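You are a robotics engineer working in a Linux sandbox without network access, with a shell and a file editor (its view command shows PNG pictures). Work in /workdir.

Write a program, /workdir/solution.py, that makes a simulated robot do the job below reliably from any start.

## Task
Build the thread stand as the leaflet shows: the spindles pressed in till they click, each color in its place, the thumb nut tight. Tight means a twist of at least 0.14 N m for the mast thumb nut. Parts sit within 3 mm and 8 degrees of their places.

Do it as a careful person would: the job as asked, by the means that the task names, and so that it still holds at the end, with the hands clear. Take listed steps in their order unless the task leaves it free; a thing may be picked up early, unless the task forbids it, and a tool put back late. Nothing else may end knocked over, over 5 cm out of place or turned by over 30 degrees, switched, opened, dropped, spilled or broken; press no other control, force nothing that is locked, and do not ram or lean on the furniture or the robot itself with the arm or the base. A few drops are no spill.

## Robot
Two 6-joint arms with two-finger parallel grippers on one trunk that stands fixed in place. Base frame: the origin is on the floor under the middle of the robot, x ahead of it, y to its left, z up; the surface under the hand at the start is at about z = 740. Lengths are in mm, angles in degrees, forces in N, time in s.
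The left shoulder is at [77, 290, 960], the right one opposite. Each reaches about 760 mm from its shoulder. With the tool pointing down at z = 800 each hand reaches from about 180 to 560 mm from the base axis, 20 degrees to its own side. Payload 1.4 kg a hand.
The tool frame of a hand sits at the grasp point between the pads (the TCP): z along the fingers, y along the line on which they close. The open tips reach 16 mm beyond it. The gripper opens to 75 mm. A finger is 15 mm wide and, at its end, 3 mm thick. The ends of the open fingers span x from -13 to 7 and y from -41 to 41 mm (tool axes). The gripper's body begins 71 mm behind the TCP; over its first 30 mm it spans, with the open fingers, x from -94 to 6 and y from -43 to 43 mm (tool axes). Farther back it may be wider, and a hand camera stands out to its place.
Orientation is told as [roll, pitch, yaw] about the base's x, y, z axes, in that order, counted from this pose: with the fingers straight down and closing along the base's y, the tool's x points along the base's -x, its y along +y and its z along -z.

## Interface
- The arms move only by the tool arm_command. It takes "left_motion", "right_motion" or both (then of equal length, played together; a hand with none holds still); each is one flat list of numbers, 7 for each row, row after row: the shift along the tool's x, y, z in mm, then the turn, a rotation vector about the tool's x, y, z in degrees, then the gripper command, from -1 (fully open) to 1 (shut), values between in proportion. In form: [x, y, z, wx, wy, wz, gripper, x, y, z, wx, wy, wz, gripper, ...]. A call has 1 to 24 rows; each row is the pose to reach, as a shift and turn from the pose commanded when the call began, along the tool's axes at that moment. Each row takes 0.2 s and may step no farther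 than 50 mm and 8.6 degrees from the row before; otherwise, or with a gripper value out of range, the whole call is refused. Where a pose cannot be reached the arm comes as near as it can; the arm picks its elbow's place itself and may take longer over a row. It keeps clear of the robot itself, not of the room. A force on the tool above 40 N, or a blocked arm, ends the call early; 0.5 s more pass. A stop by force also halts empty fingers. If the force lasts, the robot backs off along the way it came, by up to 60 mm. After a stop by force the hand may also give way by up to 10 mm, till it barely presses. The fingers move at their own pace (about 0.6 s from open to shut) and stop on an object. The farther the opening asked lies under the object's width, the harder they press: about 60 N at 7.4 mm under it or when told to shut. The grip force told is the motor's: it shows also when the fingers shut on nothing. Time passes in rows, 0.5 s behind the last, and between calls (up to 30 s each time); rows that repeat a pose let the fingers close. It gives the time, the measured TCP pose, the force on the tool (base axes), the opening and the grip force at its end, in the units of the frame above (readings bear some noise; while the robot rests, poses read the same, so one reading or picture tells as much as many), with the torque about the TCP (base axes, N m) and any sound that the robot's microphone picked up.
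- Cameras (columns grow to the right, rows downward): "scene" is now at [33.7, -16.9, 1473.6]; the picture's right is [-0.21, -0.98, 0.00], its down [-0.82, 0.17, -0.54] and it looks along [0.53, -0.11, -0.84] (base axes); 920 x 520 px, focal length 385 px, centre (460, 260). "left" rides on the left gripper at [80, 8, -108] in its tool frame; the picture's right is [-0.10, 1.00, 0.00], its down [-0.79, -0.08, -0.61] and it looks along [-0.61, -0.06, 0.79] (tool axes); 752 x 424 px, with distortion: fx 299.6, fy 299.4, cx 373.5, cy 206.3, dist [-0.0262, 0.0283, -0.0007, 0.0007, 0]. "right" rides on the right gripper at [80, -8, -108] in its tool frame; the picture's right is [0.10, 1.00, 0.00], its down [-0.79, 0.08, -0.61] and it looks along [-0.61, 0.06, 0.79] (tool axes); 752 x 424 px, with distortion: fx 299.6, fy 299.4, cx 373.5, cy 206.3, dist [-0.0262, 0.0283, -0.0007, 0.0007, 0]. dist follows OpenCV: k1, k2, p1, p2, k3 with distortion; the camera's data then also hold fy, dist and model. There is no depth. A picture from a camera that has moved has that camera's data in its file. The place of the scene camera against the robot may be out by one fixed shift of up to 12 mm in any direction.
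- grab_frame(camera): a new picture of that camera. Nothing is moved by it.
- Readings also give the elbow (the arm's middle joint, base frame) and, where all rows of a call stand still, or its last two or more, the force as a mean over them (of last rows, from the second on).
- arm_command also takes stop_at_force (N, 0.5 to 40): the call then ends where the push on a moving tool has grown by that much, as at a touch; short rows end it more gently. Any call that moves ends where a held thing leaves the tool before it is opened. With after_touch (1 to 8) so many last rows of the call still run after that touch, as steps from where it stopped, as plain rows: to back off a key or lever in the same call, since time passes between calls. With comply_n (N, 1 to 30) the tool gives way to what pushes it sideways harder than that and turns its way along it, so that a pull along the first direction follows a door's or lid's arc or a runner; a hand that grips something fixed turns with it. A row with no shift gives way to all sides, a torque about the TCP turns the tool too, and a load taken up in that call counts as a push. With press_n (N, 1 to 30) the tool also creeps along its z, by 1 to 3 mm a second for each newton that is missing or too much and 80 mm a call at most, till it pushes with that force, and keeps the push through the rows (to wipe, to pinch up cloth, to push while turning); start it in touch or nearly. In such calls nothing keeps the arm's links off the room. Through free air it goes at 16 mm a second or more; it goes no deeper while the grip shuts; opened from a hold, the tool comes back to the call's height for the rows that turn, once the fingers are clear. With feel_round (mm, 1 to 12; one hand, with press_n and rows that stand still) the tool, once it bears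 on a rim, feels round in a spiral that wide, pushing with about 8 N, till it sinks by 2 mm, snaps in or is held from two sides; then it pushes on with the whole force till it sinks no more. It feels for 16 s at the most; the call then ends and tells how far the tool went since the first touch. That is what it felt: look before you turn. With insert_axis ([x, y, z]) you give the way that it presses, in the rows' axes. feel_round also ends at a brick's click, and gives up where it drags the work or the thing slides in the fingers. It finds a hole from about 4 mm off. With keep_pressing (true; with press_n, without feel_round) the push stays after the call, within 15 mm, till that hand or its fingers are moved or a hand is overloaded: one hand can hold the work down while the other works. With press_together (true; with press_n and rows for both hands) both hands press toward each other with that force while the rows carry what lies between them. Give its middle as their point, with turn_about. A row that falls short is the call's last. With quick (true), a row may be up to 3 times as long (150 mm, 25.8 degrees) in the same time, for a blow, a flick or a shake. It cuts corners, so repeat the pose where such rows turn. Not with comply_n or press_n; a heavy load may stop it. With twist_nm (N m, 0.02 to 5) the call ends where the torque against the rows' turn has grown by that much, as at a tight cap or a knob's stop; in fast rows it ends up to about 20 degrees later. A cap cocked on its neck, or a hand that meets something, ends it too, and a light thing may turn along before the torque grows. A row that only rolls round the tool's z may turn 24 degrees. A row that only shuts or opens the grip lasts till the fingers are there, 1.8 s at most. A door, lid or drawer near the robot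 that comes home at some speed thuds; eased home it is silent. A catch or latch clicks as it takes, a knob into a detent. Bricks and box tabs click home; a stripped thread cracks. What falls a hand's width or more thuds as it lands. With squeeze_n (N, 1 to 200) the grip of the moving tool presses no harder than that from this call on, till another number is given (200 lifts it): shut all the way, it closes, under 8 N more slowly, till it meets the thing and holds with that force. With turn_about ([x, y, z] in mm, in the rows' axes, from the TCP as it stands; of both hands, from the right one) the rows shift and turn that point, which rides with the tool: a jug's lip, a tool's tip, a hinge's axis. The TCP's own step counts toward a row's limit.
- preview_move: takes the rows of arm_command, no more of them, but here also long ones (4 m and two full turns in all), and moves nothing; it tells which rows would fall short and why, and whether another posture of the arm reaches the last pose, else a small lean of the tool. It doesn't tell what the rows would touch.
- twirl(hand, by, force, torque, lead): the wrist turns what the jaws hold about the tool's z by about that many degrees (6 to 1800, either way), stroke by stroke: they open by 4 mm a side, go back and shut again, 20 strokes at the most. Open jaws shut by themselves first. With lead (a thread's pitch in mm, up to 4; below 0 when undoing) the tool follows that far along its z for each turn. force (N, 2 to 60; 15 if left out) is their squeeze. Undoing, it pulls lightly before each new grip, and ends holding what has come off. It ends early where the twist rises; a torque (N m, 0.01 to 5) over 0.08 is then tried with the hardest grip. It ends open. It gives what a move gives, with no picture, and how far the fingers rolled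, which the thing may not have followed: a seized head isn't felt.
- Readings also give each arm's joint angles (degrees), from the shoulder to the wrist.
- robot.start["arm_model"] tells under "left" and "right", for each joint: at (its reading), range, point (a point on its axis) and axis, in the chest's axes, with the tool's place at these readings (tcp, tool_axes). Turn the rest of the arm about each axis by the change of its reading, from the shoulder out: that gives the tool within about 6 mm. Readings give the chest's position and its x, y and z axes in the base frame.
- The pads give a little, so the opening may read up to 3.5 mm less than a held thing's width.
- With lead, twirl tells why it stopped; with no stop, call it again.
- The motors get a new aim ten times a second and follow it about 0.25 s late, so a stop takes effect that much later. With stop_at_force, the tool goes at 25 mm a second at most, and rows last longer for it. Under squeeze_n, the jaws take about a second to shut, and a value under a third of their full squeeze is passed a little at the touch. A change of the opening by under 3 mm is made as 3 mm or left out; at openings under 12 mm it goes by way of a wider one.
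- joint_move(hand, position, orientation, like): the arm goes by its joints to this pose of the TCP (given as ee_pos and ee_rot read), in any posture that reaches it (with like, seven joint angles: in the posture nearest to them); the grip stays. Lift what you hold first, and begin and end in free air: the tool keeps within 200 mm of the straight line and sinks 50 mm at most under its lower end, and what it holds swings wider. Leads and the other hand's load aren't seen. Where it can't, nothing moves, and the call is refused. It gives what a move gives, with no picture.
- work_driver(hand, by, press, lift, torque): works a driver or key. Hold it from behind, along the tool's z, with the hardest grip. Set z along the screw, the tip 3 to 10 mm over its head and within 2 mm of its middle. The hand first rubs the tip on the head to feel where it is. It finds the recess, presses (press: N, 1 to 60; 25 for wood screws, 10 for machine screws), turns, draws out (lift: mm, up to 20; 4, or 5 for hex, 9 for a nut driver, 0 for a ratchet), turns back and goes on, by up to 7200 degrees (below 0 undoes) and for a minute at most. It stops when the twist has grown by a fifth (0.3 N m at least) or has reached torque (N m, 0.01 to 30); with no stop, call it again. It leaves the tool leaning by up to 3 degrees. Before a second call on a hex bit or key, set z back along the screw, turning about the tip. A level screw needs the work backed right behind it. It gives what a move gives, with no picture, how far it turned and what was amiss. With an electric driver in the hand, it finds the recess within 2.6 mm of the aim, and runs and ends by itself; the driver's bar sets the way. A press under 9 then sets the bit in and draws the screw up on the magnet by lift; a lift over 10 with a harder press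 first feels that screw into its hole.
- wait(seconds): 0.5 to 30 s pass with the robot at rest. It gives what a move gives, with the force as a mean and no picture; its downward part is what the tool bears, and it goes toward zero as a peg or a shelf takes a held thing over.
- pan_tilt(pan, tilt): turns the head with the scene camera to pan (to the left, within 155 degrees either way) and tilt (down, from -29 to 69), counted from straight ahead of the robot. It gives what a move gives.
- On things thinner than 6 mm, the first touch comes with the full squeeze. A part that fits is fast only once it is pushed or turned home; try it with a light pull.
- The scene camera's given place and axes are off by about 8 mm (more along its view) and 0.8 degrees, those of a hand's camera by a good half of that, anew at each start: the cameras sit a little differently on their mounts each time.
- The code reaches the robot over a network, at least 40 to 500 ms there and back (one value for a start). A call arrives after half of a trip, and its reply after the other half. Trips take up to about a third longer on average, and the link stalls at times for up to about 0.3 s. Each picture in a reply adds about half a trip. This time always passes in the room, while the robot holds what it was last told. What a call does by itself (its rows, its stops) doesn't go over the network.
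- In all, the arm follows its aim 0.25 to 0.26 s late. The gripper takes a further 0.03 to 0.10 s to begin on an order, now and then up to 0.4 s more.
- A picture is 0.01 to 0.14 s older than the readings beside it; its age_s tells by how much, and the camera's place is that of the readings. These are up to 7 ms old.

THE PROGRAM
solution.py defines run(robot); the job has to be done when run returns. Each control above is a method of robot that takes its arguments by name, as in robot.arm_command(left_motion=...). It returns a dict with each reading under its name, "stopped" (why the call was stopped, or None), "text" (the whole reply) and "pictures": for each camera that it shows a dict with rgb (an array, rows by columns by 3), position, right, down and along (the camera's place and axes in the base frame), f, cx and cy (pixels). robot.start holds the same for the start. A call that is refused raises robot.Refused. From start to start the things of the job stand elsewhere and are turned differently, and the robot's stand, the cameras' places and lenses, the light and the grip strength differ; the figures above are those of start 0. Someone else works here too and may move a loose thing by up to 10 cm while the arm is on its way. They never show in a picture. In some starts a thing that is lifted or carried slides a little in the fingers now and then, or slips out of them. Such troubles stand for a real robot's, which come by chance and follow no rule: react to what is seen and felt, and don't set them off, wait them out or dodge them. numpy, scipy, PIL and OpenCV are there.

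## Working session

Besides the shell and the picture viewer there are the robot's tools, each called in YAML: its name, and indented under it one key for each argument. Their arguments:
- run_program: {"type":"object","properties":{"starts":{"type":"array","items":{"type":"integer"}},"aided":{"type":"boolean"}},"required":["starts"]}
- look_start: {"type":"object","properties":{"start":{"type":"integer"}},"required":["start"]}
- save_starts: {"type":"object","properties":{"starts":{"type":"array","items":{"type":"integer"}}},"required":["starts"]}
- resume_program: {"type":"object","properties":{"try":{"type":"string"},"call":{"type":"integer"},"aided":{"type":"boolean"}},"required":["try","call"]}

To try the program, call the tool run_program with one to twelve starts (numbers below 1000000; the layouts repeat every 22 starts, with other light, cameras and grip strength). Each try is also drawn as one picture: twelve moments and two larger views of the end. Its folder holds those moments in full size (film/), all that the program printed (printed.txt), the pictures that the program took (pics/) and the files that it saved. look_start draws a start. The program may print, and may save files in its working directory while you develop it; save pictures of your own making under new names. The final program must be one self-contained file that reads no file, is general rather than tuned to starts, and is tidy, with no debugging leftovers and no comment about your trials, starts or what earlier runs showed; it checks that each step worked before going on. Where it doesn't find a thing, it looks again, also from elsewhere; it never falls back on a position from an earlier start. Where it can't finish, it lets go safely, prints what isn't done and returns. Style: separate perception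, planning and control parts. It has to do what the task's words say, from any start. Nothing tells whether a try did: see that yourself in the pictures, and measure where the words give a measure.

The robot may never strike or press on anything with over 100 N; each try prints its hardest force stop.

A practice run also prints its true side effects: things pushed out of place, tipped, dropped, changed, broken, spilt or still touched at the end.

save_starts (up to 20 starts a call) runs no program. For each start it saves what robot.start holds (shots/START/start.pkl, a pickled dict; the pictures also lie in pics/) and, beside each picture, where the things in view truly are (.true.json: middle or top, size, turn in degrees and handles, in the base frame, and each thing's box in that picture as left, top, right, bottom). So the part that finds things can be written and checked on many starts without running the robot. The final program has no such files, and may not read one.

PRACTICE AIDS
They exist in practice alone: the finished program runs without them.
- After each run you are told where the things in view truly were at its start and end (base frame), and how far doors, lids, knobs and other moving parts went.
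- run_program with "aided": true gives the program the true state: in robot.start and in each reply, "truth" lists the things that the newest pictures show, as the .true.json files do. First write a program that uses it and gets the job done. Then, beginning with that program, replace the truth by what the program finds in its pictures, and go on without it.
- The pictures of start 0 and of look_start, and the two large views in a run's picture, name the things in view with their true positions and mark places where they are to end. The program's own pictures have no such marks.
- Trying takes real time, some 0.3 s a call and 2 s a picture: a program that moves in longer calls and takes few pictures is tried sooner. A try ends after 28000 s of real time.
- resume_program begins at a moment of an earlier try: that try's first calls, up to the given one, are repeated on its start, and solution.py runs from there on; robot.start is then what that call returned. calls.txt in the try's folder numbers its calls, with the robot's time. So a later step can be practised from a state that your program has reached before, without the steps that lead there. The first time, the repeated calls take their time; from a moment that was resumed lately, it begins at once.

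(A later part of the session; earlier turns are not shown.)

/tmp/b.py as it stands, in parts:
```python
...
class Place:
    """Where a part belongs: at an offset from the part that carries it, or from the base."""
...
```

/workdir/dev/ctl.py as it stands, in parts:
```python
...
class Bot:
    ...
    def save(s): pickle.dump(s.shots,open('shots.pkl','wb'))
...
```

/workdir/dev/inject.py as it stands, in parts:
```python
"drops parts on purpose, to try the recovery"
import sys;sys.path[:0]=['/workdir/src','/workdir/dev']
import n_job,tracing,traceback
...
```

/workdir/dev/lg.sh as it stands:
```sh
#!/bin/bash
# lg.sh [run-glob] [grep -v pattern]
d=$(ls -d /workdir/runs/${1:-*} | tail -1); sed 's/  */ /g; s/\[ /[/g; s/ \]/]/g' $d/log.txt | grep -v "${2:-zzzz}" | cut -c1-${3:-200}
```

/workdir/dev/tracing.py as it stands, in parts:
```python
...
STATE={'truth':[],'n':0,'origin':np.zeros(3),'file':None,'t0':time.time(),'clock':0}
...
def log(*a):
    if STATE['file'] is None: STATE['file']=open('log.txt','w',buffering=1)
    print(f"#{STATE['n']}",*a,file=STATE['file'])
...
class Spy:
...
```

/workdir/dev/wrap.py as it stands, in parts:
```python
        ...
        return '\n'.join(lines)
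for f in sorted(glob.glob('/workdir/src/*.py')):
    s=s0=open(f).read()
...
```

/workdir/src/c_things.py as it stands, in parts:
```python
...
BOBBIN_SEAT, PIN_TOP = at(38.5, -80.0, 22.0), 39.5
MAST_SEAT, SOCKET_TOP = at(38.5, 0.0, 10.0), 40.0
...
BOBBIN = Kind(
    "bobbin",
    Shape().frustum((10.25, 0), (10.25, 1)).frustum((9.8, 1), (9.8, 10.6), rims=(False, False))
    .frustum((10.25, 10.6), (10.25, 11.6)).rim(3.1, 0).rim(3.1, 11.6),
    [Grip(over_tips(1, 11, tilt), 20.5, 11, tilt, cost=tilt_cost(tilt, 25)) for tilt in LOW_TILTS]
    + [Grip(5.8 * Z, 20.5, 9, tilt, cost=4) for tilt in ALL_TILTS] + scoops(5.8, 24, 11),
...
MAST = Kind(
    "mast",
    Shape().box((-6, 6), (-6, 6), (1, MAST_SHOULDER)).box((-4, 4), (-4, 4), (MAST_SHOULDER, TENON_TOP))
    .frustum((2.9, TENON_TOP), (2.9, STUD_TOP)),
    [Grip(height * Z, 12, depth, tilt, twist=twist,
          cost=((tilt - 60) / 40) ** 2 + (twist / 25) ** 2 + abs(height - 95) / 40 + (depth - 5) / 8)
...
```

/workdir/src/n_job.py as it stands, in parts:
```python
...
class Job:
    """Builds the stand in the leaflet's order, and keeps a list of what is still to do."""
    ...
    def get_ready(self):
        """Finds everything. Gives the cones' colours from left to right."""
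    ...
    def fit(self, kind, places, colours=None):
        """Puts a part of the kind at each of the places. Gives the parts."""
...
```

```bash
cd /workdir && for d in runs/038* runs/044_start10[04567]; do echo $d $(grep joint_move $d/calls.txt | awk '{printf "%s ",$1}') of $(tail -1 $d/calls.txt); done; grep -h "held thing left" runs/0[234]*/log.txt | cut -c1-120 | head -20; for r in 024_start12:159 027_start12:275 027_start3:231 030_start66:73 036_start68:349 024_start8:453; do n=${r#*:}; echo == $r; dev/lg.sh ${r%:*} look 150 | awk -F'[# ]' -v n=$n '$2>n-8 && $2<=n' | tail -4; done
```

```text
runs/038_start78 1 2 690 695 699 of 708 1488.3 s arm_command
runs/038_start79 1 2 723 731 of 750 1845.4 s arm_command
runs/044_start100 1 2 716 725 of 744 1647.5 s arm_command
runs/044_start104 1 2 749 756 of 787 1785.9 s arm_command
runs/044_start105 1 2 713 718 723 of 732 1595.4 s arm_command
runs/044_start106 1 2 697 702 707 711 of 730 1677.6 s arm_command
runs/044_start107 1 2 745 750 of 764 1643.5 s arm_command
#158   ! arm_command heard: thud stopped in row 9 (left hand): the held thing left the tool; the commanded pose is now t
#449   ! arm_command stopped in row 10 (right hand): the held thing left the tool; the commanded pose is now the measure
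#450 MISHAP the right arm was stopped: stopped in row 10 (right hand): the held thing left the tool; the commanded pose 
#452   ! arm_command stopped in row 6 (right hand): the held thing left the tool; the commanded pose is now the measured
#273   ! arm_command heard: thud stopped in row 14 (left hand): the held thing left the tool; the commanded pose is now 
#546   ! arm_command stopped in row 11 (right hand): the held thing left the tool; the commanded pose is now the measure
#548 MISHAP the right arm was stopped: stopped in row 11 (right hand): the held thing left the tool; the commanded pose 
#229   ! arm_command stopped in row 11 (left hand): the held thing left the tool; the commanded pose is now the measured
#405   ! arm_command stopped in row 16 (right hand): the held thing left the tool; the commanded pose is now the measure
#71   ! arm_command stopped in row 5 (left hand): the held thing left the tool; the commanded pose is now the measured o
#347   ! arm_command heard: thud stopped in row 7 (left hand): the held thing left the tool; the commanded pose is now t
#190   ! arm_command stopped in row 7 (left hand): the held thing left the tool; the commanded pose is now the measured 
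#518   ! arm_command heard: thud stopped in row 18 (left hand): the held thing left the tool; the commanded pose is now 
#237   ! arm_command stopped in row 11 (left hand): the held thing left the tool; the commanded pose is now the measured
#111   ! arm_command stopped in row 5 (left hand): the held thing left the tool; the commanded pose is now the measured 
#120   ! arm_command stopped in row 11 (left hand): the held thing left the tool; the commanded pose is now the measured
#475   ! arm_command stopped in row 4 (right hand): the held thing left the tool; the commanded pose is now the measured
== 024_start12:159
#154 closed spindle w 6.9 g 56.5 off [-0.5 -0. -1. -0.1 0.1 0.2]
#156 fit spindle [37] 0.72/119 [0.1 0.2 0. -0.2 0.1 0.] err[0. -0.2 0.9] tilt 0.6/0 base [0.4 0.2 0.1]
#158 ! arm_command heard: thud stopped in row 9 (left hand): the held thing left the tool; the commanded pose is now the measured one
#159 MISHAP the spindle slipped out of the left hand @ check_hold < play < must_play < follow < travel < carry_over < line_up < put_in < install
== 027_start12:275
#270 closed cone holder w 21.1 g 16.8 off [-0. 0.7 0.1 0.4 -0.1 0.1]
#272 fit cone holder [64] 0.72/161 [-0.4 -0.1 0.2 -0.4 -0.2 0.] err[0.7 0.8 0.3] tilt 0.7/1 base [-1.7 0.8 0.1]
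#273 ! arm_command heard: thud stopped in row 14 (left hand): the held thing left the tool; the commanded pose is now the measured one
#275 MISHAP the cone holder slipped out of the left hand @ check_hold < play < must_play < follow < travel < carry_over < line_up < put_in < install
== 027_start3:231
#226 WEAK find mast sup 0.30 n 46 err[-10.5 -5.7 9.9] tilt 88.0/45
#226 WEAK find mast sup 0.30 n 46 err[-10.5 -5.7 9.9] tilt 88.0/45
#229 ! arm_command stopped in row 11 (left hand): the held thing left the tool; the commanded pose is now the measured one
#231 MISHAP the mast slipped out of the left hand @ check_hold < play < must_play < nudge < correct < settle < set_down < put_aside < recover
== 030_start66:73
#66 fit cone holder [17] 0.45/75 [0.1 -0.8 0. -0. -0. -0.] err[2.3 -2.3 0.3] tilt 0.1/0 base [0.2 0.1 0.]
#70 closed cone holder w 17.6 g 15.9 off [5.4 -4. 12.2 -1.3 -2.4 0.]
#71 ! arm_command stopped in row 5 (left hand): the held thing left the tool; the commanded pose is now the measured one
#73 MISHAP the cone holder slipped out of the left hand @ check_hold < play < must_play < nudge < correct < shift < take < move_aside
== 036_start68:349
#343 closed cone holder w 21.3 g 16.6 off [1.9 -1.8 -0.1 -0.2 -0.4 -0.1]
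#345 fit cone holder [82] 0.55/173 [2.1 -0.5 -0.1 -0.4 -1. 0.1] err[1. 0.7 0.4] tilt 0.3/1 base [-1.8 1.5 -0.3]
#347 ! arm_command heard: thud stopped in row 7 (left hand): the held thing left the tool; the commanded pose is now the measured one
#349 MISHAP the cone holder slipped out of the left hand @ check_hold < play < must_play < follow < travel < carry_over < line_up < put_in < install
== 024_start8:453
#450 MISHAP the right arm was stopped: stopped in row 10 (right hand): the held thing left the tool; the commanded pose is now the measured one @ must
#451 base 0.7369993685964552 [-1.83 0.02 0. -0. 0. 0.26]
#452 ! arm_command stopped in row 6 (right hand): the held thing left the tool; the commanded pose is now the measured one
#453 MISHAP the blue cone slipped out of the right hand @ check_hold < play < must_play < follow < travel < carry_over < line_up < put_in < install
```

```bash
cd /workdir && cat > solution.py <<'EOF'
import sys;sys.path[:0]=['/workdir/src','/workdir/dev']
import n_job,tracing,traceback
from n_job import *
def run(robot):
    job=Job(tracing.Spy(robot));n_job.ATTEMPTS=4
    try:
        job.get_ready();job.fit(BOBBIN,[Place(BOBBIN_SEAT)]);n_job.ATTEMPTS=2;job.fit(MAST,[Place(MAST_SEAT)])
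    except Exception as e: tracing.log(traceback.format_exc());print(repr(e))
    finally: tracing.log('END',tracing.STATE['clock']);tracing.save()
EOF
```

```text
(no output)
```

run_program:
  starts: [102,103,108]
  aided: true

```text
start 102: the program ran to its end; ended at 447 s after 198 calls; force stops 1, the hardest at 44 N; side effects: none; picture: runs/045_start102/film.png
truly, at the start (base frame, mm): cone holder middle [519.0, 179.0, 765.0], turned 6.0 degrees; red thread cone middle [531.0, -505.0, 774.0], turned 171.0 degrees; cone holder middle [698.0, 59.0, 762.0], turned 148.0 degrees; yellow thread cone middle [481.0, -272.0, 780.0], turned -172.0 degrees; cone holder middle [563.0, 103.0, 765.0], turned 12.0 degrees; blue thread cone middle [398.0, -271.0, 769.0], turned -174.0 degrees; square mast middle [638.0, 64.0, 765.0], turned 45.0 degrees; guide bar middle [627.0, -320.0, 763.0], turned -90.0 degrees; wound bobbin middle [375.0, -192.0, 746.0], turned -2.0 degrees; spindle middle [473.0, 132.0, 797.0], turned -90.0 degrees; spindle middle [473.0, 90.0, 797.0], turned -90.0 degrees; spindle middle [473.0, 48.0, 797.0], turned -90.0 degrees; mast thumb nut middle [414.0, -404.0, 754.0], turned 93.0 degrees; jar sealer head middle [320.0, 671.0, 1027.0], slid to 0.2 (shut 0.0, open 36.0); jar sealer middle [365.0, 680.0, 970.0], turned 0.0 degrees; jar sealer pump middle [435.0, 700.0, 996.0], slid to -0.0 (shut 0.0, open 40.0)
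truly, at the end (base frame, mm): cone holder middle [519.0, 179.0, 765.0], turned 6.0 degrees; red thread cone middle [531.0, -505.0, 774.0], turned 171.0 degrees; cone holder middle [469.0, 357.0, 754.0], turned -52.0 degrees; yellow thread cone middle [481.0, -272.0, 780.0], turned -172.0 degrees; cone holder middle [563.0, 103.0, 765.0], turned 12.0 degrees; blue thread cone middle [398.0, -271.0, 769.0], turned -174.0 degrees; square mast middle [543.0, -120.0, 866.0], turned 0.0 degrees; guide bar middle [627.0, -320.0, 763.0], turned -90.0 degrees; wound bobbin middle [543.0, -201.0, 779.0], turned -2.0 degrees; spindle middle [473.0, 132.0, 797.0], turned -90.0 degrees; spindle middle [473.0, 90.0, 797.0], turned -90.0 degrees; spindle middle [473.0, 48.0, 797.0], turned -90.0 degrees; mast thumb nut middle [476.0, -400.0, 758.0], turned 55.0 degrees; thread stand base middle [504.0, -120.0, 771.0], turned -90.0 degrees; thread stand parts board middle [558.0, -120.0, 753.0], turned -90.0 degrees; yellow t-shirt middle [660.0, -606.0, 768.0], its own corners (two of the hem, then the upper outer ends) [[597.0, -588.0, 742.0], [625.0, -675.0, 742.0], [656.0, -702.0, 741.0], [616.0, -524.0, 741.0]], the middle of its top edge [759.0, -627.0, 742.0], 20% lying open
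truly, parts that move: jar sealer head slides from 0 (shut) to 36 (open) mm: 0.2 at the start, 0.2 to 0.2 on the way, 0.2 at the end; jar sealer pump slides from 0 (shut) to 40 (open) mm: -0 at the start, -0 to -0 on the way, -0 at the end
Trouble: the left arm was stopped: stopped in row 4 (left hand): the force on the tool passed its limit at 44 N (the readings are from after the stop); the commanded pose is now the measured one.

start 103: the program ran to its end; ended at 808 s after 306 calls; force stops 0; side effects: wj mast is still touched; picture: runs/045_start103/film.png
truly, at the start (base frame, mm): cone holder middle [682.0, 164.0, 765.0], turned -101.0 degrees; red thread cone middle [375.0, -219.0, 769.0], turned -3.0 degrees; cone holder middle [434.0, 201.0, 765.0], turned -65.0 degrees; yellow thread cone middle [537.0, -307.0, 780.0], turned -20.0 degrees; cone holder middle [558.0, 277.0, 754.0], turned -163.0 degrees; blue thread cone middle [381.0, -317.0, 769.0], turned -16.0 degrees; square mast middle [638.0, 64.0, 765.0], turned 45.0 degrees; guide bar middle [627.0, -320.0, 763.0], turned -90.0 degrees; wound bobbin middle [370.0, -69.0, 746.0], turned -37.0 degrees; spindle middle [473.0, 132.0, 797.0], turned -90.0 degrees; spindle middle [473.0, 90.0, 797.0], turned -90.0 degrees; spindle middle [473.0, 48.0, 797.0], turned -90.0 degrees; mast thumb nut middle [465.0, -319.0, 758.0], turned -148.0 degrees; jar sealer head middle [320.0, 671.0, 1027.0], slid to 0.2 (shut 0.0, open 36.0); thread stand base middle [504.0, -120.0, 771.0], turned -90.0 degrees; jar sealer middle [365.0, 680.0, 970.0], turned 0.0 degrees
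truly, at the end (base frame, mm): cone holder middle [682.0, 164.0, 765.0], turned -101.0 degrees; red thread cone middle [375.0, -219.0, 769.0], turned -3.0 degrees; yellow thread cone middle [537.0, -307.0, 780.0], turned -20.0 degrees; cone holder middle [558.0, 277.0, 754.0], turned -163.0 degrees; blue thread cone middle [365.0, -390.0, 769.0], turned -18.0 degrees; square mast middle [531.0, -108.0, 897.0], turned 6.0 degrees; guide bar middle [627.0, -320.0, 763.0], turned -90.0 degrees; wound bobbin middle [543.0, -200.0, 779.0], turned -76.0 degrees; spindle middle [473.0, 48.0, 797.0], turned -90.0 degrees; mast thumb nut middle [465.0, -319.0, 758.0], turned -148.0 degrees; thread stand base middle [504.0, -120.0, 771.0], turned -90.0 degrees; thread stand parts board middle [558.0, -120.0, 753.0], turned -90.0 degrees
truly, parts that move: jar sealer head slides from 0 (shut) to 36 (open) mm: 0.2 at the start, 0.2 to 0.2 on the way, 0.2 at the end; jar sealer pump slides from 0 (shut) to 40 (open) mm: -0 at the start, -0 to -0 on the way, -0 at the end
Trouble: the mast doesn't go in.
Trouble: the mast doesn't go in.
Mishap("the mast doesn't go in")

start 108: the program ran to its end; ended at 386 s after 170 calls; force stops 0; side effects: none; picture: runs/045_start108/film.png
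truly, at the start (base frame, mm): cone holder middle [683.0, 125.0, 754.0], turned -2.0 degrees; red thread cone middle [382.0, -398.0, 780.0], turned 149.0 degrees; cone holder middle [586.0, 283.0, 765.0], turned 175.0 degrees; yellow thread cone middle [349.0, -203.0, 769.0], turned 85.0 degrees; cone holder middle [420.0, 267.0, 765.0], turned -51.0 degrees; blue thread cone middle [402.0, -287.0, 780.0], turned 139.0 degrees; square mast middle [588.0, 115.0, 765.0], turned 43.0 degrees; guide bar middle [577.0, -270.0, 763.0], turned -90.0 degrees; wound bobbin middle [369.0, -57.0, 751.0], turned -161.0 degrees; spindle middle [423.0, 182.0, 797.0], turned -90.0 degrees; spindle middle [423.0, 140.0, 797.0], turned -90.0 degrees; spindle middle [423.0, 98.0, 797.0], turned -90.0 degrees; mast thumb nut middle [578.0, -115.0, 758.0], turned -90.0 degrees; thread stand base middle [454.0, -70.0, 771.0], turned -90.0 degrees; jar sealer middle [315.0, 730.0, 970.0], turned 0.0 degrees; thread stand parts board middle [508.0, -70.0, 753.0], turned -90.0 degrees
truly, at the end (base frame, mm): cone holder middle [683.0, 125.0, 754.0], turned -2.0 degrees; red thread cone middle [382.0, -398.0, 780.0], turned 149.0 degrees; cone holder middle [586.0, 283.0, 765.0], turned 175.0 degrees; yellow thread cone middle [349.0, -203.0, 769.0], turned 85.0 degrees; cone holder middle [420.0, 267.0, 765.0], turned -51.0 degrees; blue thread cone middle [402.0, -287.0, 780.0], turned 139.0 degrees; square mast middle [493.0, -70.0, 866.0], turned -90.0 degrees; guide bar middle [577.0, -270.0, 763.0], turned -90.0 degrees; wound bobbin middle [493.0, -150.0, 779.0], turned 77.0 degrees; spindle middle [423.0, 182.0, 797.0], turned -90.0 degrees; spindle middle [423.0, 140.0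, 797.0], turned -90.0 degrees; spindle middle [423.0, 98.0, 797.0], turned -90.0 degrees; mast thumb nut middle [481.0, -357.0, 758.0], turned -116.0 degrees; thread stand base middle [454.0, -70.0, 771.0], turned -90.0 degrees; thread stand parts board middle [508.0, -70.0, 753.0], turned -90.0 degrees
truly, parts that move: jar sealer pump slides from 0 (shut) to 40 (open) mm: -0 at the start, -0 to -0 on the way, -0 at the end
```

```bash
cd /workdir && dev/lg.sh 045_start103 "look\|bear" 170 | awk -F'[# ]' '$2>85' | head -50; echo; dev/lg.sh 045_start102 "look" 190 | grep -B9 -A8 MISHAP
```

```text
#88 recognise cone holder [26, 27] sup [0.26 0.21] lvl False lead 0.14 ev 13 - [66. 404. 6.] err[12.7 7.4 2.8] tilt 76.9/0
#94 recognise cone holder [29] sup [0.22] lvl False lead 0.70 ev 1 - [289. -279. 20.] err[111.8 -563. 5.5] tilt 86.8/0
#98 recognise cone holder [31] sup [0.64] lvl False lead 0.74 ev 73 - [194. 282. 17.] err[16.4 -2.1 3.2] tilt 2.5/0
#100 recognise cone holder [31, 32] sup [0.65 0.53] lvl False lead 0.51 ev 143 SURE [189. 283. 21.] err[11. -1. 6.7] tilt 2.4/0
#104 base 0.7683553828664793 [0.38 -0.23 0. 0. 0. -0.04]
#106 recognise bobbin [33] sup [0.4] lvl True lead 0.00 ev 0 - [-146. -258. -5.] err[-11.8 -308.6 -0.2] tilt 0.0/0
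#109 recognise bobbin [34] sup [0.14] lvl True lead 0.00 ev 0 - [-67. -203. -5.] err[67.8 -254.1 -0.] tilt 0.0/0
#111 recognise bobbin [35] sup [0.13] lvl True lead 0.00 ev 0 - [-67. -201. -5.] err[67.4 -252.3 -0.] tilt 0.0/0
#114 recognise bobbin [36] sup [0.54] lvl True lead 0.52 ev 75 SURE [-134. 51. -5.] err[0.4 0.4 -0.2] tilt 0.1/0
#114 STEP ready clock 288.0 real 283 cpu 62
#117 base 0.7665072355137038 [0.4 -0.23 0. 0. 0. -0.02]
#117 moved? blue cone
#119 recognise blue cone [37] sup [0.8] lvl True lead 0.76 ev 174 SURE [-139. -269. 20.] err[0.1 0.6 -0.] tilt 0.1/0
#119 PLAN bobbin [-134. 51. -5.] right final=True cost 0.4 az50 tilt25 lean-0 hold az0 tilt25 lean0 to [39. -80. 22.]
#123 fit bobbin [38] 0.50/141 [0.2 -0.3 0.1 -0. -0. 0.] err[0.6 0. -0.1] tilt 0.1/0 base [0.2 0.1 -0.]
#125 fit bobbin [39] 0.55/158 [0.6 0.5 0.1 0. -0. -0.] err[1.2 0.5 0.] tilt 0.2/0 base [0.2 0.1 -0.]
#130 closed bobbin w 19.6 g 16.2 off [-0.6 0.6 -0. 0.2 0.1 0.1]
#132 fit bobbin [40] 0.50/100 [-0.1 -0.2 0.1 2.1 -1.9 -0.] err[1.1 0.7 0.6] tilt 2.4/1 base [0.2 0.1 0.]
#138 fit bobbin [41, 42] 0.46/99 0.40/25 [-1.3 0. 0.6 -0.4 -1.8 0.3] err[0.2 1.8 2.5] tilt 1.1/3 base [0.2 0.1 -0.]
#138 measured 2 2 0.44
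#138 line_up bobbin miss [1.2 -2.6 -12.2 0.7 -0.8 -0.] 
#144 fit bobbin [43, 44] 0.51/98 0.46/30 [-1.2 -0. 0.7 -0.2 -2.4 0.1] err[-0. 0.8 0.4] tilt 0.7/2 base [0.2 0.1 -0.]
#144 measured 2 2 0.46
#144 line_up bobbin miss [0.2 0.3 1.9 -0.3 0.6 0.] 
#146 slid off[0.1 -0.3 1.1 0.2 0.1 0.1] push[0.5 0.3 -1.1] F[-0.3 -0.9 0.1] w19.6
#151 fit bobbin [45, 46] 0.60/135 0.62/89 [0.5 -0.3 0.6 -1. -2.1 -0.] err[0.5 -0.1 0.4] tilt 2.3/0 base [0.2 0.1 -0.]
#151 seated bobbin [0.48 -0.28 0.62 -1. -2.09 -0.] 0.6296689960750257 0.6359795133234408 [0.37 -0.1 0.6 -0.26 -1.79 -0.]
#151 STEP bobbin clock 361.8 real 367 cpu 69
#155 base 0.7748579953484841 [0.53 -0.34 0. 0. 0. 0.06]
#155 PLAN mast [134. 184. 14.] left final=True cost 7.4 az0 tilt30 lean30 hold az0 tilt90 lean0 to [39. 0. 10.]
#159 fit mast [47] 0.68/179 [0.3 0.1 -0. 0. -0. 0.3] err[0.3 0.6 -0.] tilt 90.0/90 base [-0. 0. 0.]
#161 fit mast [48] 0.79/127 [0.4 0.4 -0. 0. -0. -0.1] err[0.7 1. -0.] tilt 90.0/90 base [-0. 0. 0.]
#169 closed mast w 15.1 g 54.2 off [0.9 0.1 0.9 0.1 0. 0.]
#170 rocked 4 11.2
#172 fit mast [49] 0.72/46 [-0.1 0. 0. -0.8 0.6 -0.2] err[1. 0.4 -0.8] tilt 89.7/90 base [-0. 0. 0.]
#178 fit mast [50, 51] 0.72/46 0.30/174 [0.2 -0.2 -0.6 0.1 0.4 -0.8] err[11.3 -9.9 1.8] tilt 3.9/5 base [0. 0.1 0.]
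#178 measured 2 1 2.59
#178 line_up mast miss [3.9 -7.1 0.9 -2.7 -2.8 1.2] 
#190 fit mast [52, 53, 54, 55] 0.80/46 0.31/172 0.21/156 0.17/158 [-0.1 -0.1 -0.1 0.1 1.1 -0.7] err[12.8 -11. 4.3] tilt 0.9/1 base [0. 0.1 0.]
#190 measured 4 1 2.56
#190 line_up mast miss [1.8 -0.5 0.7 -0.3 -0.9 0.1] 
#213 fit mast [56, 57] 0.81/46 0.33/167 [-0.5 -0.1 -0.1 0.1 1. -0.6] err[12.4 -11.6 8.1] tilt 0.1/2 base [0.4 0.7 0.2]
#213 measured 2 1 2.56
#213 line_up mast miss [-0.1 1.2 -0.1 -0.1 0. 0.4] 
#226 fit mast [58, 59, 60, 61] 0.79/45 0.28/174 0.23/163 0.17/163 [-0.4 -0.1 -1.9 0.2 1.1 -0.7] err[11.8 -12.5 3.5] tilt 0.9/2 base [0.4 0.3 0.]
#226 measured 4 1 2.57
#226 line_up mast miss [0.2 -0.7 4.5 -0.8 -0.3 0.4] 
#248 MISHAP the mast doesn't go in @ enter < put_in < install
#250 base 0.583703909610714 [-1.08 0.11 -0. 0. -0. -1.37]
#254 fit mast [62, 63] 0.73/44 0.31/164 [-0.8 -0. 0.6 0.1 0.8 -0.7] err[11.6 -12.5 7.9] tilt 0.2/1 base [0.3 -0.1 0.1]

#77 recognise thumb nut [20] sup [0.69] lvl True lead 0.23 ev 74 SURE [-28. -280. 8.] err[0.1 -0.1 0.6] tilt 0.0/0
#77 PLAN cone holder [195. 179. 11.] left final=False cost 5.3 az-10 tilt55 lean-18 hold az0 tilt80 lean0 to [-43. 461. -1.]
#82 fit cone holder [21] 0.67/81 [0. -1.2 -0. -0.8 -0.1 0.4] err[1.9 -1.1 -0.3] tilt 25.8/26 base [0.1 0.1 -0.]
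#84 fit cone holder [22] 0.63/44 [-0.2 0.2 -0.5 0.4 0.5 -0.2] err[1.7 -0.9 -0.9] tilt 26.3/26 base [0.1 0.1 -0.]
#89 closed cone holder w 20.0 g 16.3 off [2.1 1. 2.1 -0.2 -0.3 0.4]
#94 fit cone holder [23] 0.66/124 [3.8 -1.2 3.1 1.9 10.5 1.4] err[-1.3 0.9 -0.6] tilt 38.1/38 base [0. 0.1 -0.]
#98 ! arm_command stops so far: 1, the hardest at 44 N stopped in row 4 (left hand): the force on the tool passed its limit at 44 N (the readings are from after the stop); the commanded pose
#99 ! arm_command stops so far: 1, the hardest at 44 N
#100 ! joint_move stops so far: 1, the hardest at 44 N
#100 MISHAP the left arm was stopped: stopped in row 4 (left hand): the force on the tool passed its limit at 44 N (the readings are from after the stop); the commanded pose is now the measu
#101 base 0.8137513316536429 [0.43 0.11 0. 0. -0. -0.08]
#102 ! arm_command stops so far: 1, the hardest at 44 N
#103 ! arm_command stops so far: 1, the hardest at 44 N
#104 fit cone holder [24] 0.71/123 [-2.1 -3.4 -2.5 9.9 -3.5 -3.] err[0.7 0.5 5.4] tilt 115.1/115 base [0. 0.1 -0.]
#105 ! arm_command stops so far: 1, the hardest at 44 N
#106 ! arm_command stops so far: 1, the hardest at 44 N
#107 ! arm_command stops so far: 1, the hardest at 44 N
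#108 ! arm_command stops so far: 1, the hardest at 44 N
```

```bash
cd /workdir && dev/lg.sh 045_start103 "bear" 150 | awk -F'[# ]' '$2<88' | head -64; dev/lg.sh 045_start103 "bear" 150 | awk -F'[# ]' '$2>155 && $2<192' | grep "look "; cat src/e_calibration.py
```

```text
#4 board 0.742862465999014
#4 leaflet ('red', 'yellow', 'blue') 0.9702946633659543 0.48722639738383167 281.0 322.0
#5 base 0.7653126416257564 [0.38 -0.25 0. 0. 0. -0.04]
#5 lookout l cost 0.8 az -58 tilt 30 [-40. 64. 167.] legs 1
#9 look 0 l sup 0.69/134 0.69/333 ign 0 tw [-7.6 8.4 -5.5 3.1 0.3 -1.1]
#9 lookout l cost 0.4 az -54 tilt 30 [-23. 85. 118.] legs 1
#11 look 1 l sup 0.65/133 0.71/388 ign 0 tw [-0.1 -0.9 0.1 0. -0. -0.1]
#11 lookout l cost 1.1 az -46 tilt 30 [4. 152. 118.] legs 2
#14 look 2 l sup 0.64/156 0.68/349 ign 0 tw [0.8 0.4 0.8 -0.2 0. 0.1]
#16 lookout r cost 0.0 az 23 tilt 15 [-30. -13. 181.] legs 1
#19 look 3 r sup 0.75/287 0.72/376 ign 0 tw [-11.8 -2.4 -2.4 1.1 3.7 -3.7]
#19 lookout r cost 0.1 az 16 tilt 30 [-52. -78. 91.] legs 1
#21 look 4 r sup 0.72/252 0.72/432 ign 0 tw [0.9 1.7 -0.7 0.2 0.4 0.4]
#21 lookout r cost 0.1 az 7 tilt 15 [36. -127. 129.] legs 1
#23 look 5 r sup 0.65/131 0.69/353 ign 0 tw [-0.6 -3.5 0.6 0.2 0. -0.3]
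#24 lookout l cost 0.5 az -2 tilt 15 [73. 394. 77.] legs 1
#26 look 6 l sup 0.73/76 ign 1 tw [11.1 5.7 16.6 -0.1 -1.4 0.7]
#26 recognise cone holder [6] sup [0.52] lvl True lead 0.44 ev 64 SURE [80. 399. 4.] err[27. 1.6 0.7] tilt 0.2/0
#26 lookout l cost 0.5 az -14 tilt 30 [-72. 317. 90.] legs 2
#29 look 7 l sup 0.82/210 0.70/326 ign 0 tw [-3.5 -4.4 -0. -0.4 -0.3 -0.2]
#29 recognise cone holder [7] sup [0.62] lvl True lead 0.70 ev 118 SURE [-70. 321. 14.] err[0.6 0.1 0.4] tilt 0.1/0
#29 lookout l cost 1.2 az -12 tilt 30 [118. 298. 86.] legs 2
#32 look 8 l sup 0.48/85 ign 1 tw [4.2 -4.8 -0.3 -0.1 -0.2 -0.1]
#32 recognise cone holder [8] sup [0.65] lvl False lead 0.20 ev 67 - [202. 280. 22.] err[24.2 -3.9 7.6] tilt 1.2/0
#32 lookout l cost 4.3 az -57 tilt 45 [164. 300. 86.] legs 2
#35 look 9 l sup 0.24/79 0.41/276 ign 1 tw [-11.3 5.4 -6. 0.3 -0.6 -1.3]
#35 recognise cone holder [8, 9] sup [0.04 0.67] lvl True lead 0.62 ev 93 - [183. 286. 15.] err[5.5 2. 0.9] tilt 0.1/0
#35 lookout r cost 4.5 az 53 tilt 60 [93. 172. 122.] legs 1
#38 look 10 r sup 0.63/90 ign 1 tw [-0.5 0.3 -0.8 -0.2 0.3 0.]
#38 recognise cone holder [8, 9, 10] sup [0.06 0.67 0.54] lvl True lead 0.89 ev 156 - [181. 288. 14.] err[3.2 4.3 0.1] tilt 0.1/0
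#38 lookout r cost 0.6 az 16 tilt 15 [-158. -111. 113.] legs 1
#40 look 11 r sup 0.73/288 0.63/282 ign 0 tw [0.5 -0.8 0.4 0. -0.1 0.1]
#40 recognise red cone [11] sup [0.76] lvl True lead 0.61 ev 166 SURE [-129. -99. 20.] err[0.4 0.4 -0.1] tilt 0.1/0
#40 lookout r cost 2.1 az 0 tilt 15 [-139. -182. 114.] legs 1
#42 look 12 r sup 0.78/189 0.68/279 ign 0 tw [0. 0.5 0.2 -0. -0.1 0.2]
#42 recognise bobbin [12] sup [0.39] lvl False lead 0.05 ev 12 - [-132. -185. -0.] err[2.7 -235.6 4.9] tilt 24.4/0
#42 lookout r cost 4.1 az -75 tilt 30 [-150. -160. 112.] legs 2
#45 look 13 r sup 0.68/90 0.71/94 ign 0 tw [-0.5 -0.9 0.1 0.5 -0.4 -0.4]
#45 recognise bobbin [12, 13] sup [0.33 0.44] lvl False lead 1.00 ev 24 - [-137. -191. 1.] err[-2.2 -242.2 6.] tilt 24.2/0
#45 lookout r cost 4.4 az 75 tilt 30 [-154. -208. 112.] legs 2
#49 look 14 r sup 0.73/178 0.61/240 ign 0 tw [1.2 -0. 0.2 -0.1 -0.3 0.2]
#49 recognise bobbin [12, 13, 14] sup [0.33 0.44 0.] lvl False lead 0.00 ev 0 - [-137. -190. 2.] err[-2.2 -241.4 7.1] tilt 21.7/0
#49 lookout r cost 0.5 az 0 tilt 15 [-0. -188. 124.] legs 1
#51 look 15 r sup 0.64/109 0.70/404 ign 0 tw [0.5 -0.5 0.1 0.1 -0. -0.2]
#51 recognise yellow cone [15] sup [0.56] lvl True lead 0.71 ev 105 SURE [33. -187. 31.] err[0.8 -0.1 -0.1] tilt 0.2/0
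#51 lookout r cost 0.5 az -2 tilt 15 [-11. -196. 87.] legs 1
#53 look 16 r sup 0.57/106 0.71/394 ign 0 tw [0.1 0.1 -0.2 0.1 0. 0.]
#53 recognise thumb nut [16] sup [0.64] lvl True lead 0.18 ev 71 - [-39. -199. 8.] err[0. -0.1 0.6] tilt 0.0/0
#53 lookout r cost 2.4 az 73 tilt 15 [-46. -230. 100.] legs 2
#56 look 17 r sup 0.71/66 0.64/294 ign 0 tw [-0.3 0. 0.1 -0.1 -0. -0.1]
#56 recognise thumb nut [16, 17] sup [0.64 0.69] lvl True lead 0.35 ev 142 SURE [-39. -199. 8.] err[0.1 -0.1 0.6] tilt 0.1/0
#56 lookout r cost 0.5 az -2 tilt 15 [-154. -199. 113.] legs 1
#58 look 18 r sup 0.78/147 0.72/251 ign 0 tw [-0. -1. 0.1 0.1 0. -0.1]
#58 recognise blue cone [18] sup [0.18] lvl True lead 0.00 ev 0 - [-87. -202. 20.] err[52.7 68. 0.1] tilt 0.0/0
#62 base 0.7693883534799938 [0.37 -0.27 0. 0. 0. -0.03]
#62 lookout r cost 0.6 az -16 tilt 15 [-172. -263. 113.] legs 1
#64 look 19 r sup 0.66/146 0.66/308 ign 0 tw [-0.4 -1.1 -0.5 -0. 0.2 -0.2]
#64 recognise blue cone [19] sup [0.81] lvl True lead 0.76 ev 178 SURE [-139. -270. 20.] err[-0.1 0.4 -0.] tilt 0.0/0
#66 base 0.7685427463845442 [0.37 -0.26 0. 0. 0. -0.04]
#66 lookout r cost 6.6 az -15 tilt 15 [-184. -257. 96.] legs 1
#68 look 20 r sup 0.59/127 0.64/307 ign 0 tw [0.7 -0.3 0.6 0. -0.1 -0.]
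#68 recognise cone holder [20] sup [0.51] lvl True lead 0.00 ev 0 - [-141. -269. 3.] err[-70.4 -590.2 -10.7] tilt 0.0/0
#68 lookout r cost 0.5 az -5 tilt 15 [-63. -214. 83.] legs 2
#71 look 21 r sup 0.73/120 0.70/372 ign 0 tw [0.6 -0.5 0.5 -0. -0.1 0.]
#159 look 47 l sup 0.62/99 0.72/53 ign 1 tw [-6.8 -6.1 -1. -0.6 0.5 1.2]
#161 look 48 l sup 0.65/49 0.67/24 ign 1 tw [-1.6 -1.6 -0.4 0.1 0.2 0.]
#172 look 49 l sup 0.69/50 0.71/32 ign 1 tw [-0.5 -1.3 1.9 -0.1 0. 0.1]
#175 look 50 l sup ign 3 tw [0. 0. 0. 0. 0. 0.]
#178 look 51 r sup 0.54/212 0.70/231 ign 1 tw [0. -0.8 0.6 -0.2 -0.2 -0.]
#185 look 52 l sup ign 3 tw [0. 0. 0. 0. 0. 0.]
#186 look 53 r sup 0.56/209 0.71/225 ign 1 tw [0. -0.1 0. -0. -0. -0.]
#188 look 54 r sup 0.56/129 0.65/297 0.36/42 ign 0 tw [0.1 -0.7 0.2 -0.1 -0.1 0.]
#190 look 55 r sup 0.54/127 0.56/267 0.62/35 ign 0 tw [0.1 0.7 0.6 0.1 -0. -0.2]
import numpy as np
from a_geometry import *
from b_kinematics import *
from c_things import *
from d_fitting import *

# ======================================================================== perception: where a hand truly is


class Calibration:
    """Turns an arm's readings into its true pose in the world's frame.

    A Kalman filter over the arm's errors. Its last six states hold what is left over near the latest posture.
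    """

    LOCAL_SPAN = 30.0

    def __init__(self, chain, robot_base, q):
        self.chain, self.robot_base = chain, robot_base
        self.posture, self.anchor, self.play = q, q, np.zeros(6)
        count = self.features(q).shape[-1]
        self.mean, self.covariance = np.zeros(count), np.eye(count)

    def follow(self, q):
        """Keeps track of the side of its backlash that each joint lies on."""
        self.play = np.clip(self.play + (q - self.posture) / 0.2, -1, 1)
        self.posture = q

    def features(self, q):
        """For each error of the arm, the twist that one standard deviation of it gives the tool."""
        T, points, axes = self.chain.forward(q)
        p = place_of(T)[..., None, :]
        same = np.broadcast_to(np.eye(3), axes_of(T).shape)

        def shifts(directions):
            return np.concatenate([directions, 0 * directions], -1)

        def turns(about, through):
            return np.concatenate([np.radians(np.cross(about, p - through)), about], -1)

        joints = turns(axes, points)
        waves = [size * joints * wave(np.radians(rate * q))[..., None]
                 for rate, size in ((2, 0.6), (4, 0.2)) for wave in (np.sin, np.cos)]
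        stretch = [3.0 * shifts(same) * (p - (450, 0, 880))[..., i, None] / 100 for i in range(3)]
        rows = [2.5 * joints, 15.0 * shifts(same), turns(same, points[..., :1, :]), *waves, *stretch,
                2.0 * shifts(np.swapaxes(axes_of(T), -1, -2)), 0.07 * joints * self.play[:, None],
                0.9 * shifts(same), 0.15 * turns(same, p)]
        rows = np.concatenate(rows, -2).reshape(*q.shape[:-1], -1, 2, 3) @ axes_of(self.robot_base).T
        return np.swapaxes(rows.reshape(*q.shape[:-1], -1, 6), -1, -2)

    def _kept(self, q):
        """For each state, how much of it still holds at this posture."""
        kept = np.ones((*q.shape[:-1], len(self.mean)))
        kept[..., -6:] = np.exp(-norm(q - self.anchor) / self.LOCAL_SPAN)[..., None]
        return kept

    def error(self, q):
        return (self.features(q) @ (self.mean * self._kept(q))[..., None])[..., 0]

    def true_pose(self, reading):
        return nudged(self.robot_base @ reading, self.error(self.chain.nearest(reading)))

    def reading_for(self, T, rounds=3):
        """The reading at which the tool truly is at T."""
        to_robot = inverse(self.robot_base)
        reading = to_robot @ nudged(T, -self.error(self.posture))
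        for _ in range(rounds):
            reading = to_robot @ nudged(T, -self.error(self.chain.nearest(reading)))
        return reading

    def spread(self):
        """Moves the filter on to the present posture, and gives the covariance of the tool's twist there."""
        kept = self._kept(self.posture) * np.r_[np.ones(len(self.mean) - 6), np.full(6, 0.97)]
        self.mean = self.mean * kept
        self.covariance = self.covariance * np.outer(kept, kept) + np.diag(1 - kept ** 2)
        self.anchor = self.posture
        features = self.features(self.posture)
        return features @ self.covariance @ features.T

    def loosen(self):
        """Allows for a far greater error near the present posture."""
        self.covariance[-6:, -6:] += 9 * np.eye(6)

    def learn(self, twist, covariance):
        """Takes in a twist of the tool that was fitted with spread() as its prior, and the covariance left."""
        features = self.features(self.posture)
        prior = features @ self.covariance @ features.T
        gain = self.covariance @ features.T @ np.linalg.inv(prior)
        self.mean = self.mean + gain @ twist
        self.covariance = self.covariance - gain @ (prior - covariance) @ gain.T


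def find_camera_mount(view, side, opening):
    """Where the camera sits on the gripper, from the fingers in its picture; None if they don't show well."""
    view.camera = camera_mount(side)
    freedom = Freedom(np.zeros(3), scatter(5, 0.4))
    fingers = Body(finger_outline(opening), np.eye(4), freedom)
    starts = [search(view, [fingers], {freedom: np.r_[axis_of(view.camera) * depth, 0, 0, 0]}, freedom, 30)
              for depth in steps(15, 3)]
    fit = Fit([view], [fingers], best_of(starts, 1)[0])
    return inverse(fit.pose(fingers)) @ view.camera if fit.support() > 0.55 else None


def anchor(view, bodies, others, guesses=()):
    """Fits the view's camera, which may be far off, to the bodies; guesses are more twists to start from."""
    freedom, sight = view.freedoms[0], axis_of(view.camera)
    shift, angle = np.sqrt(np.diag(freedom.covariance).reshape(2, 3).mean(1))
    starts, blurs = [{}, *guesses], (4, 3, 2, 1)
    if shift > 2 or angle > 0.5:
        twists = [np.r_[sight * depth + np.radians(roll) * np.cross(sight, freedom.pivot - view.eye), sight * roll]
                  for depth, roll in zip(*grid(steps(2 * shift, 8), steps(2 * angle, 2.5)))]
        reach = min(5 * shift + 12 * angle, 70)
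        starts += best_of([search(view, bodies, {freedom: twist}, freedom, reach, others, 7) for twist in twists], 3)
        blurs = (6, *blurs)
    return max((Fit([view], bodies, start, others, blurs, 4.0) for start in starts), key=lambda fit: fit.merit)
```

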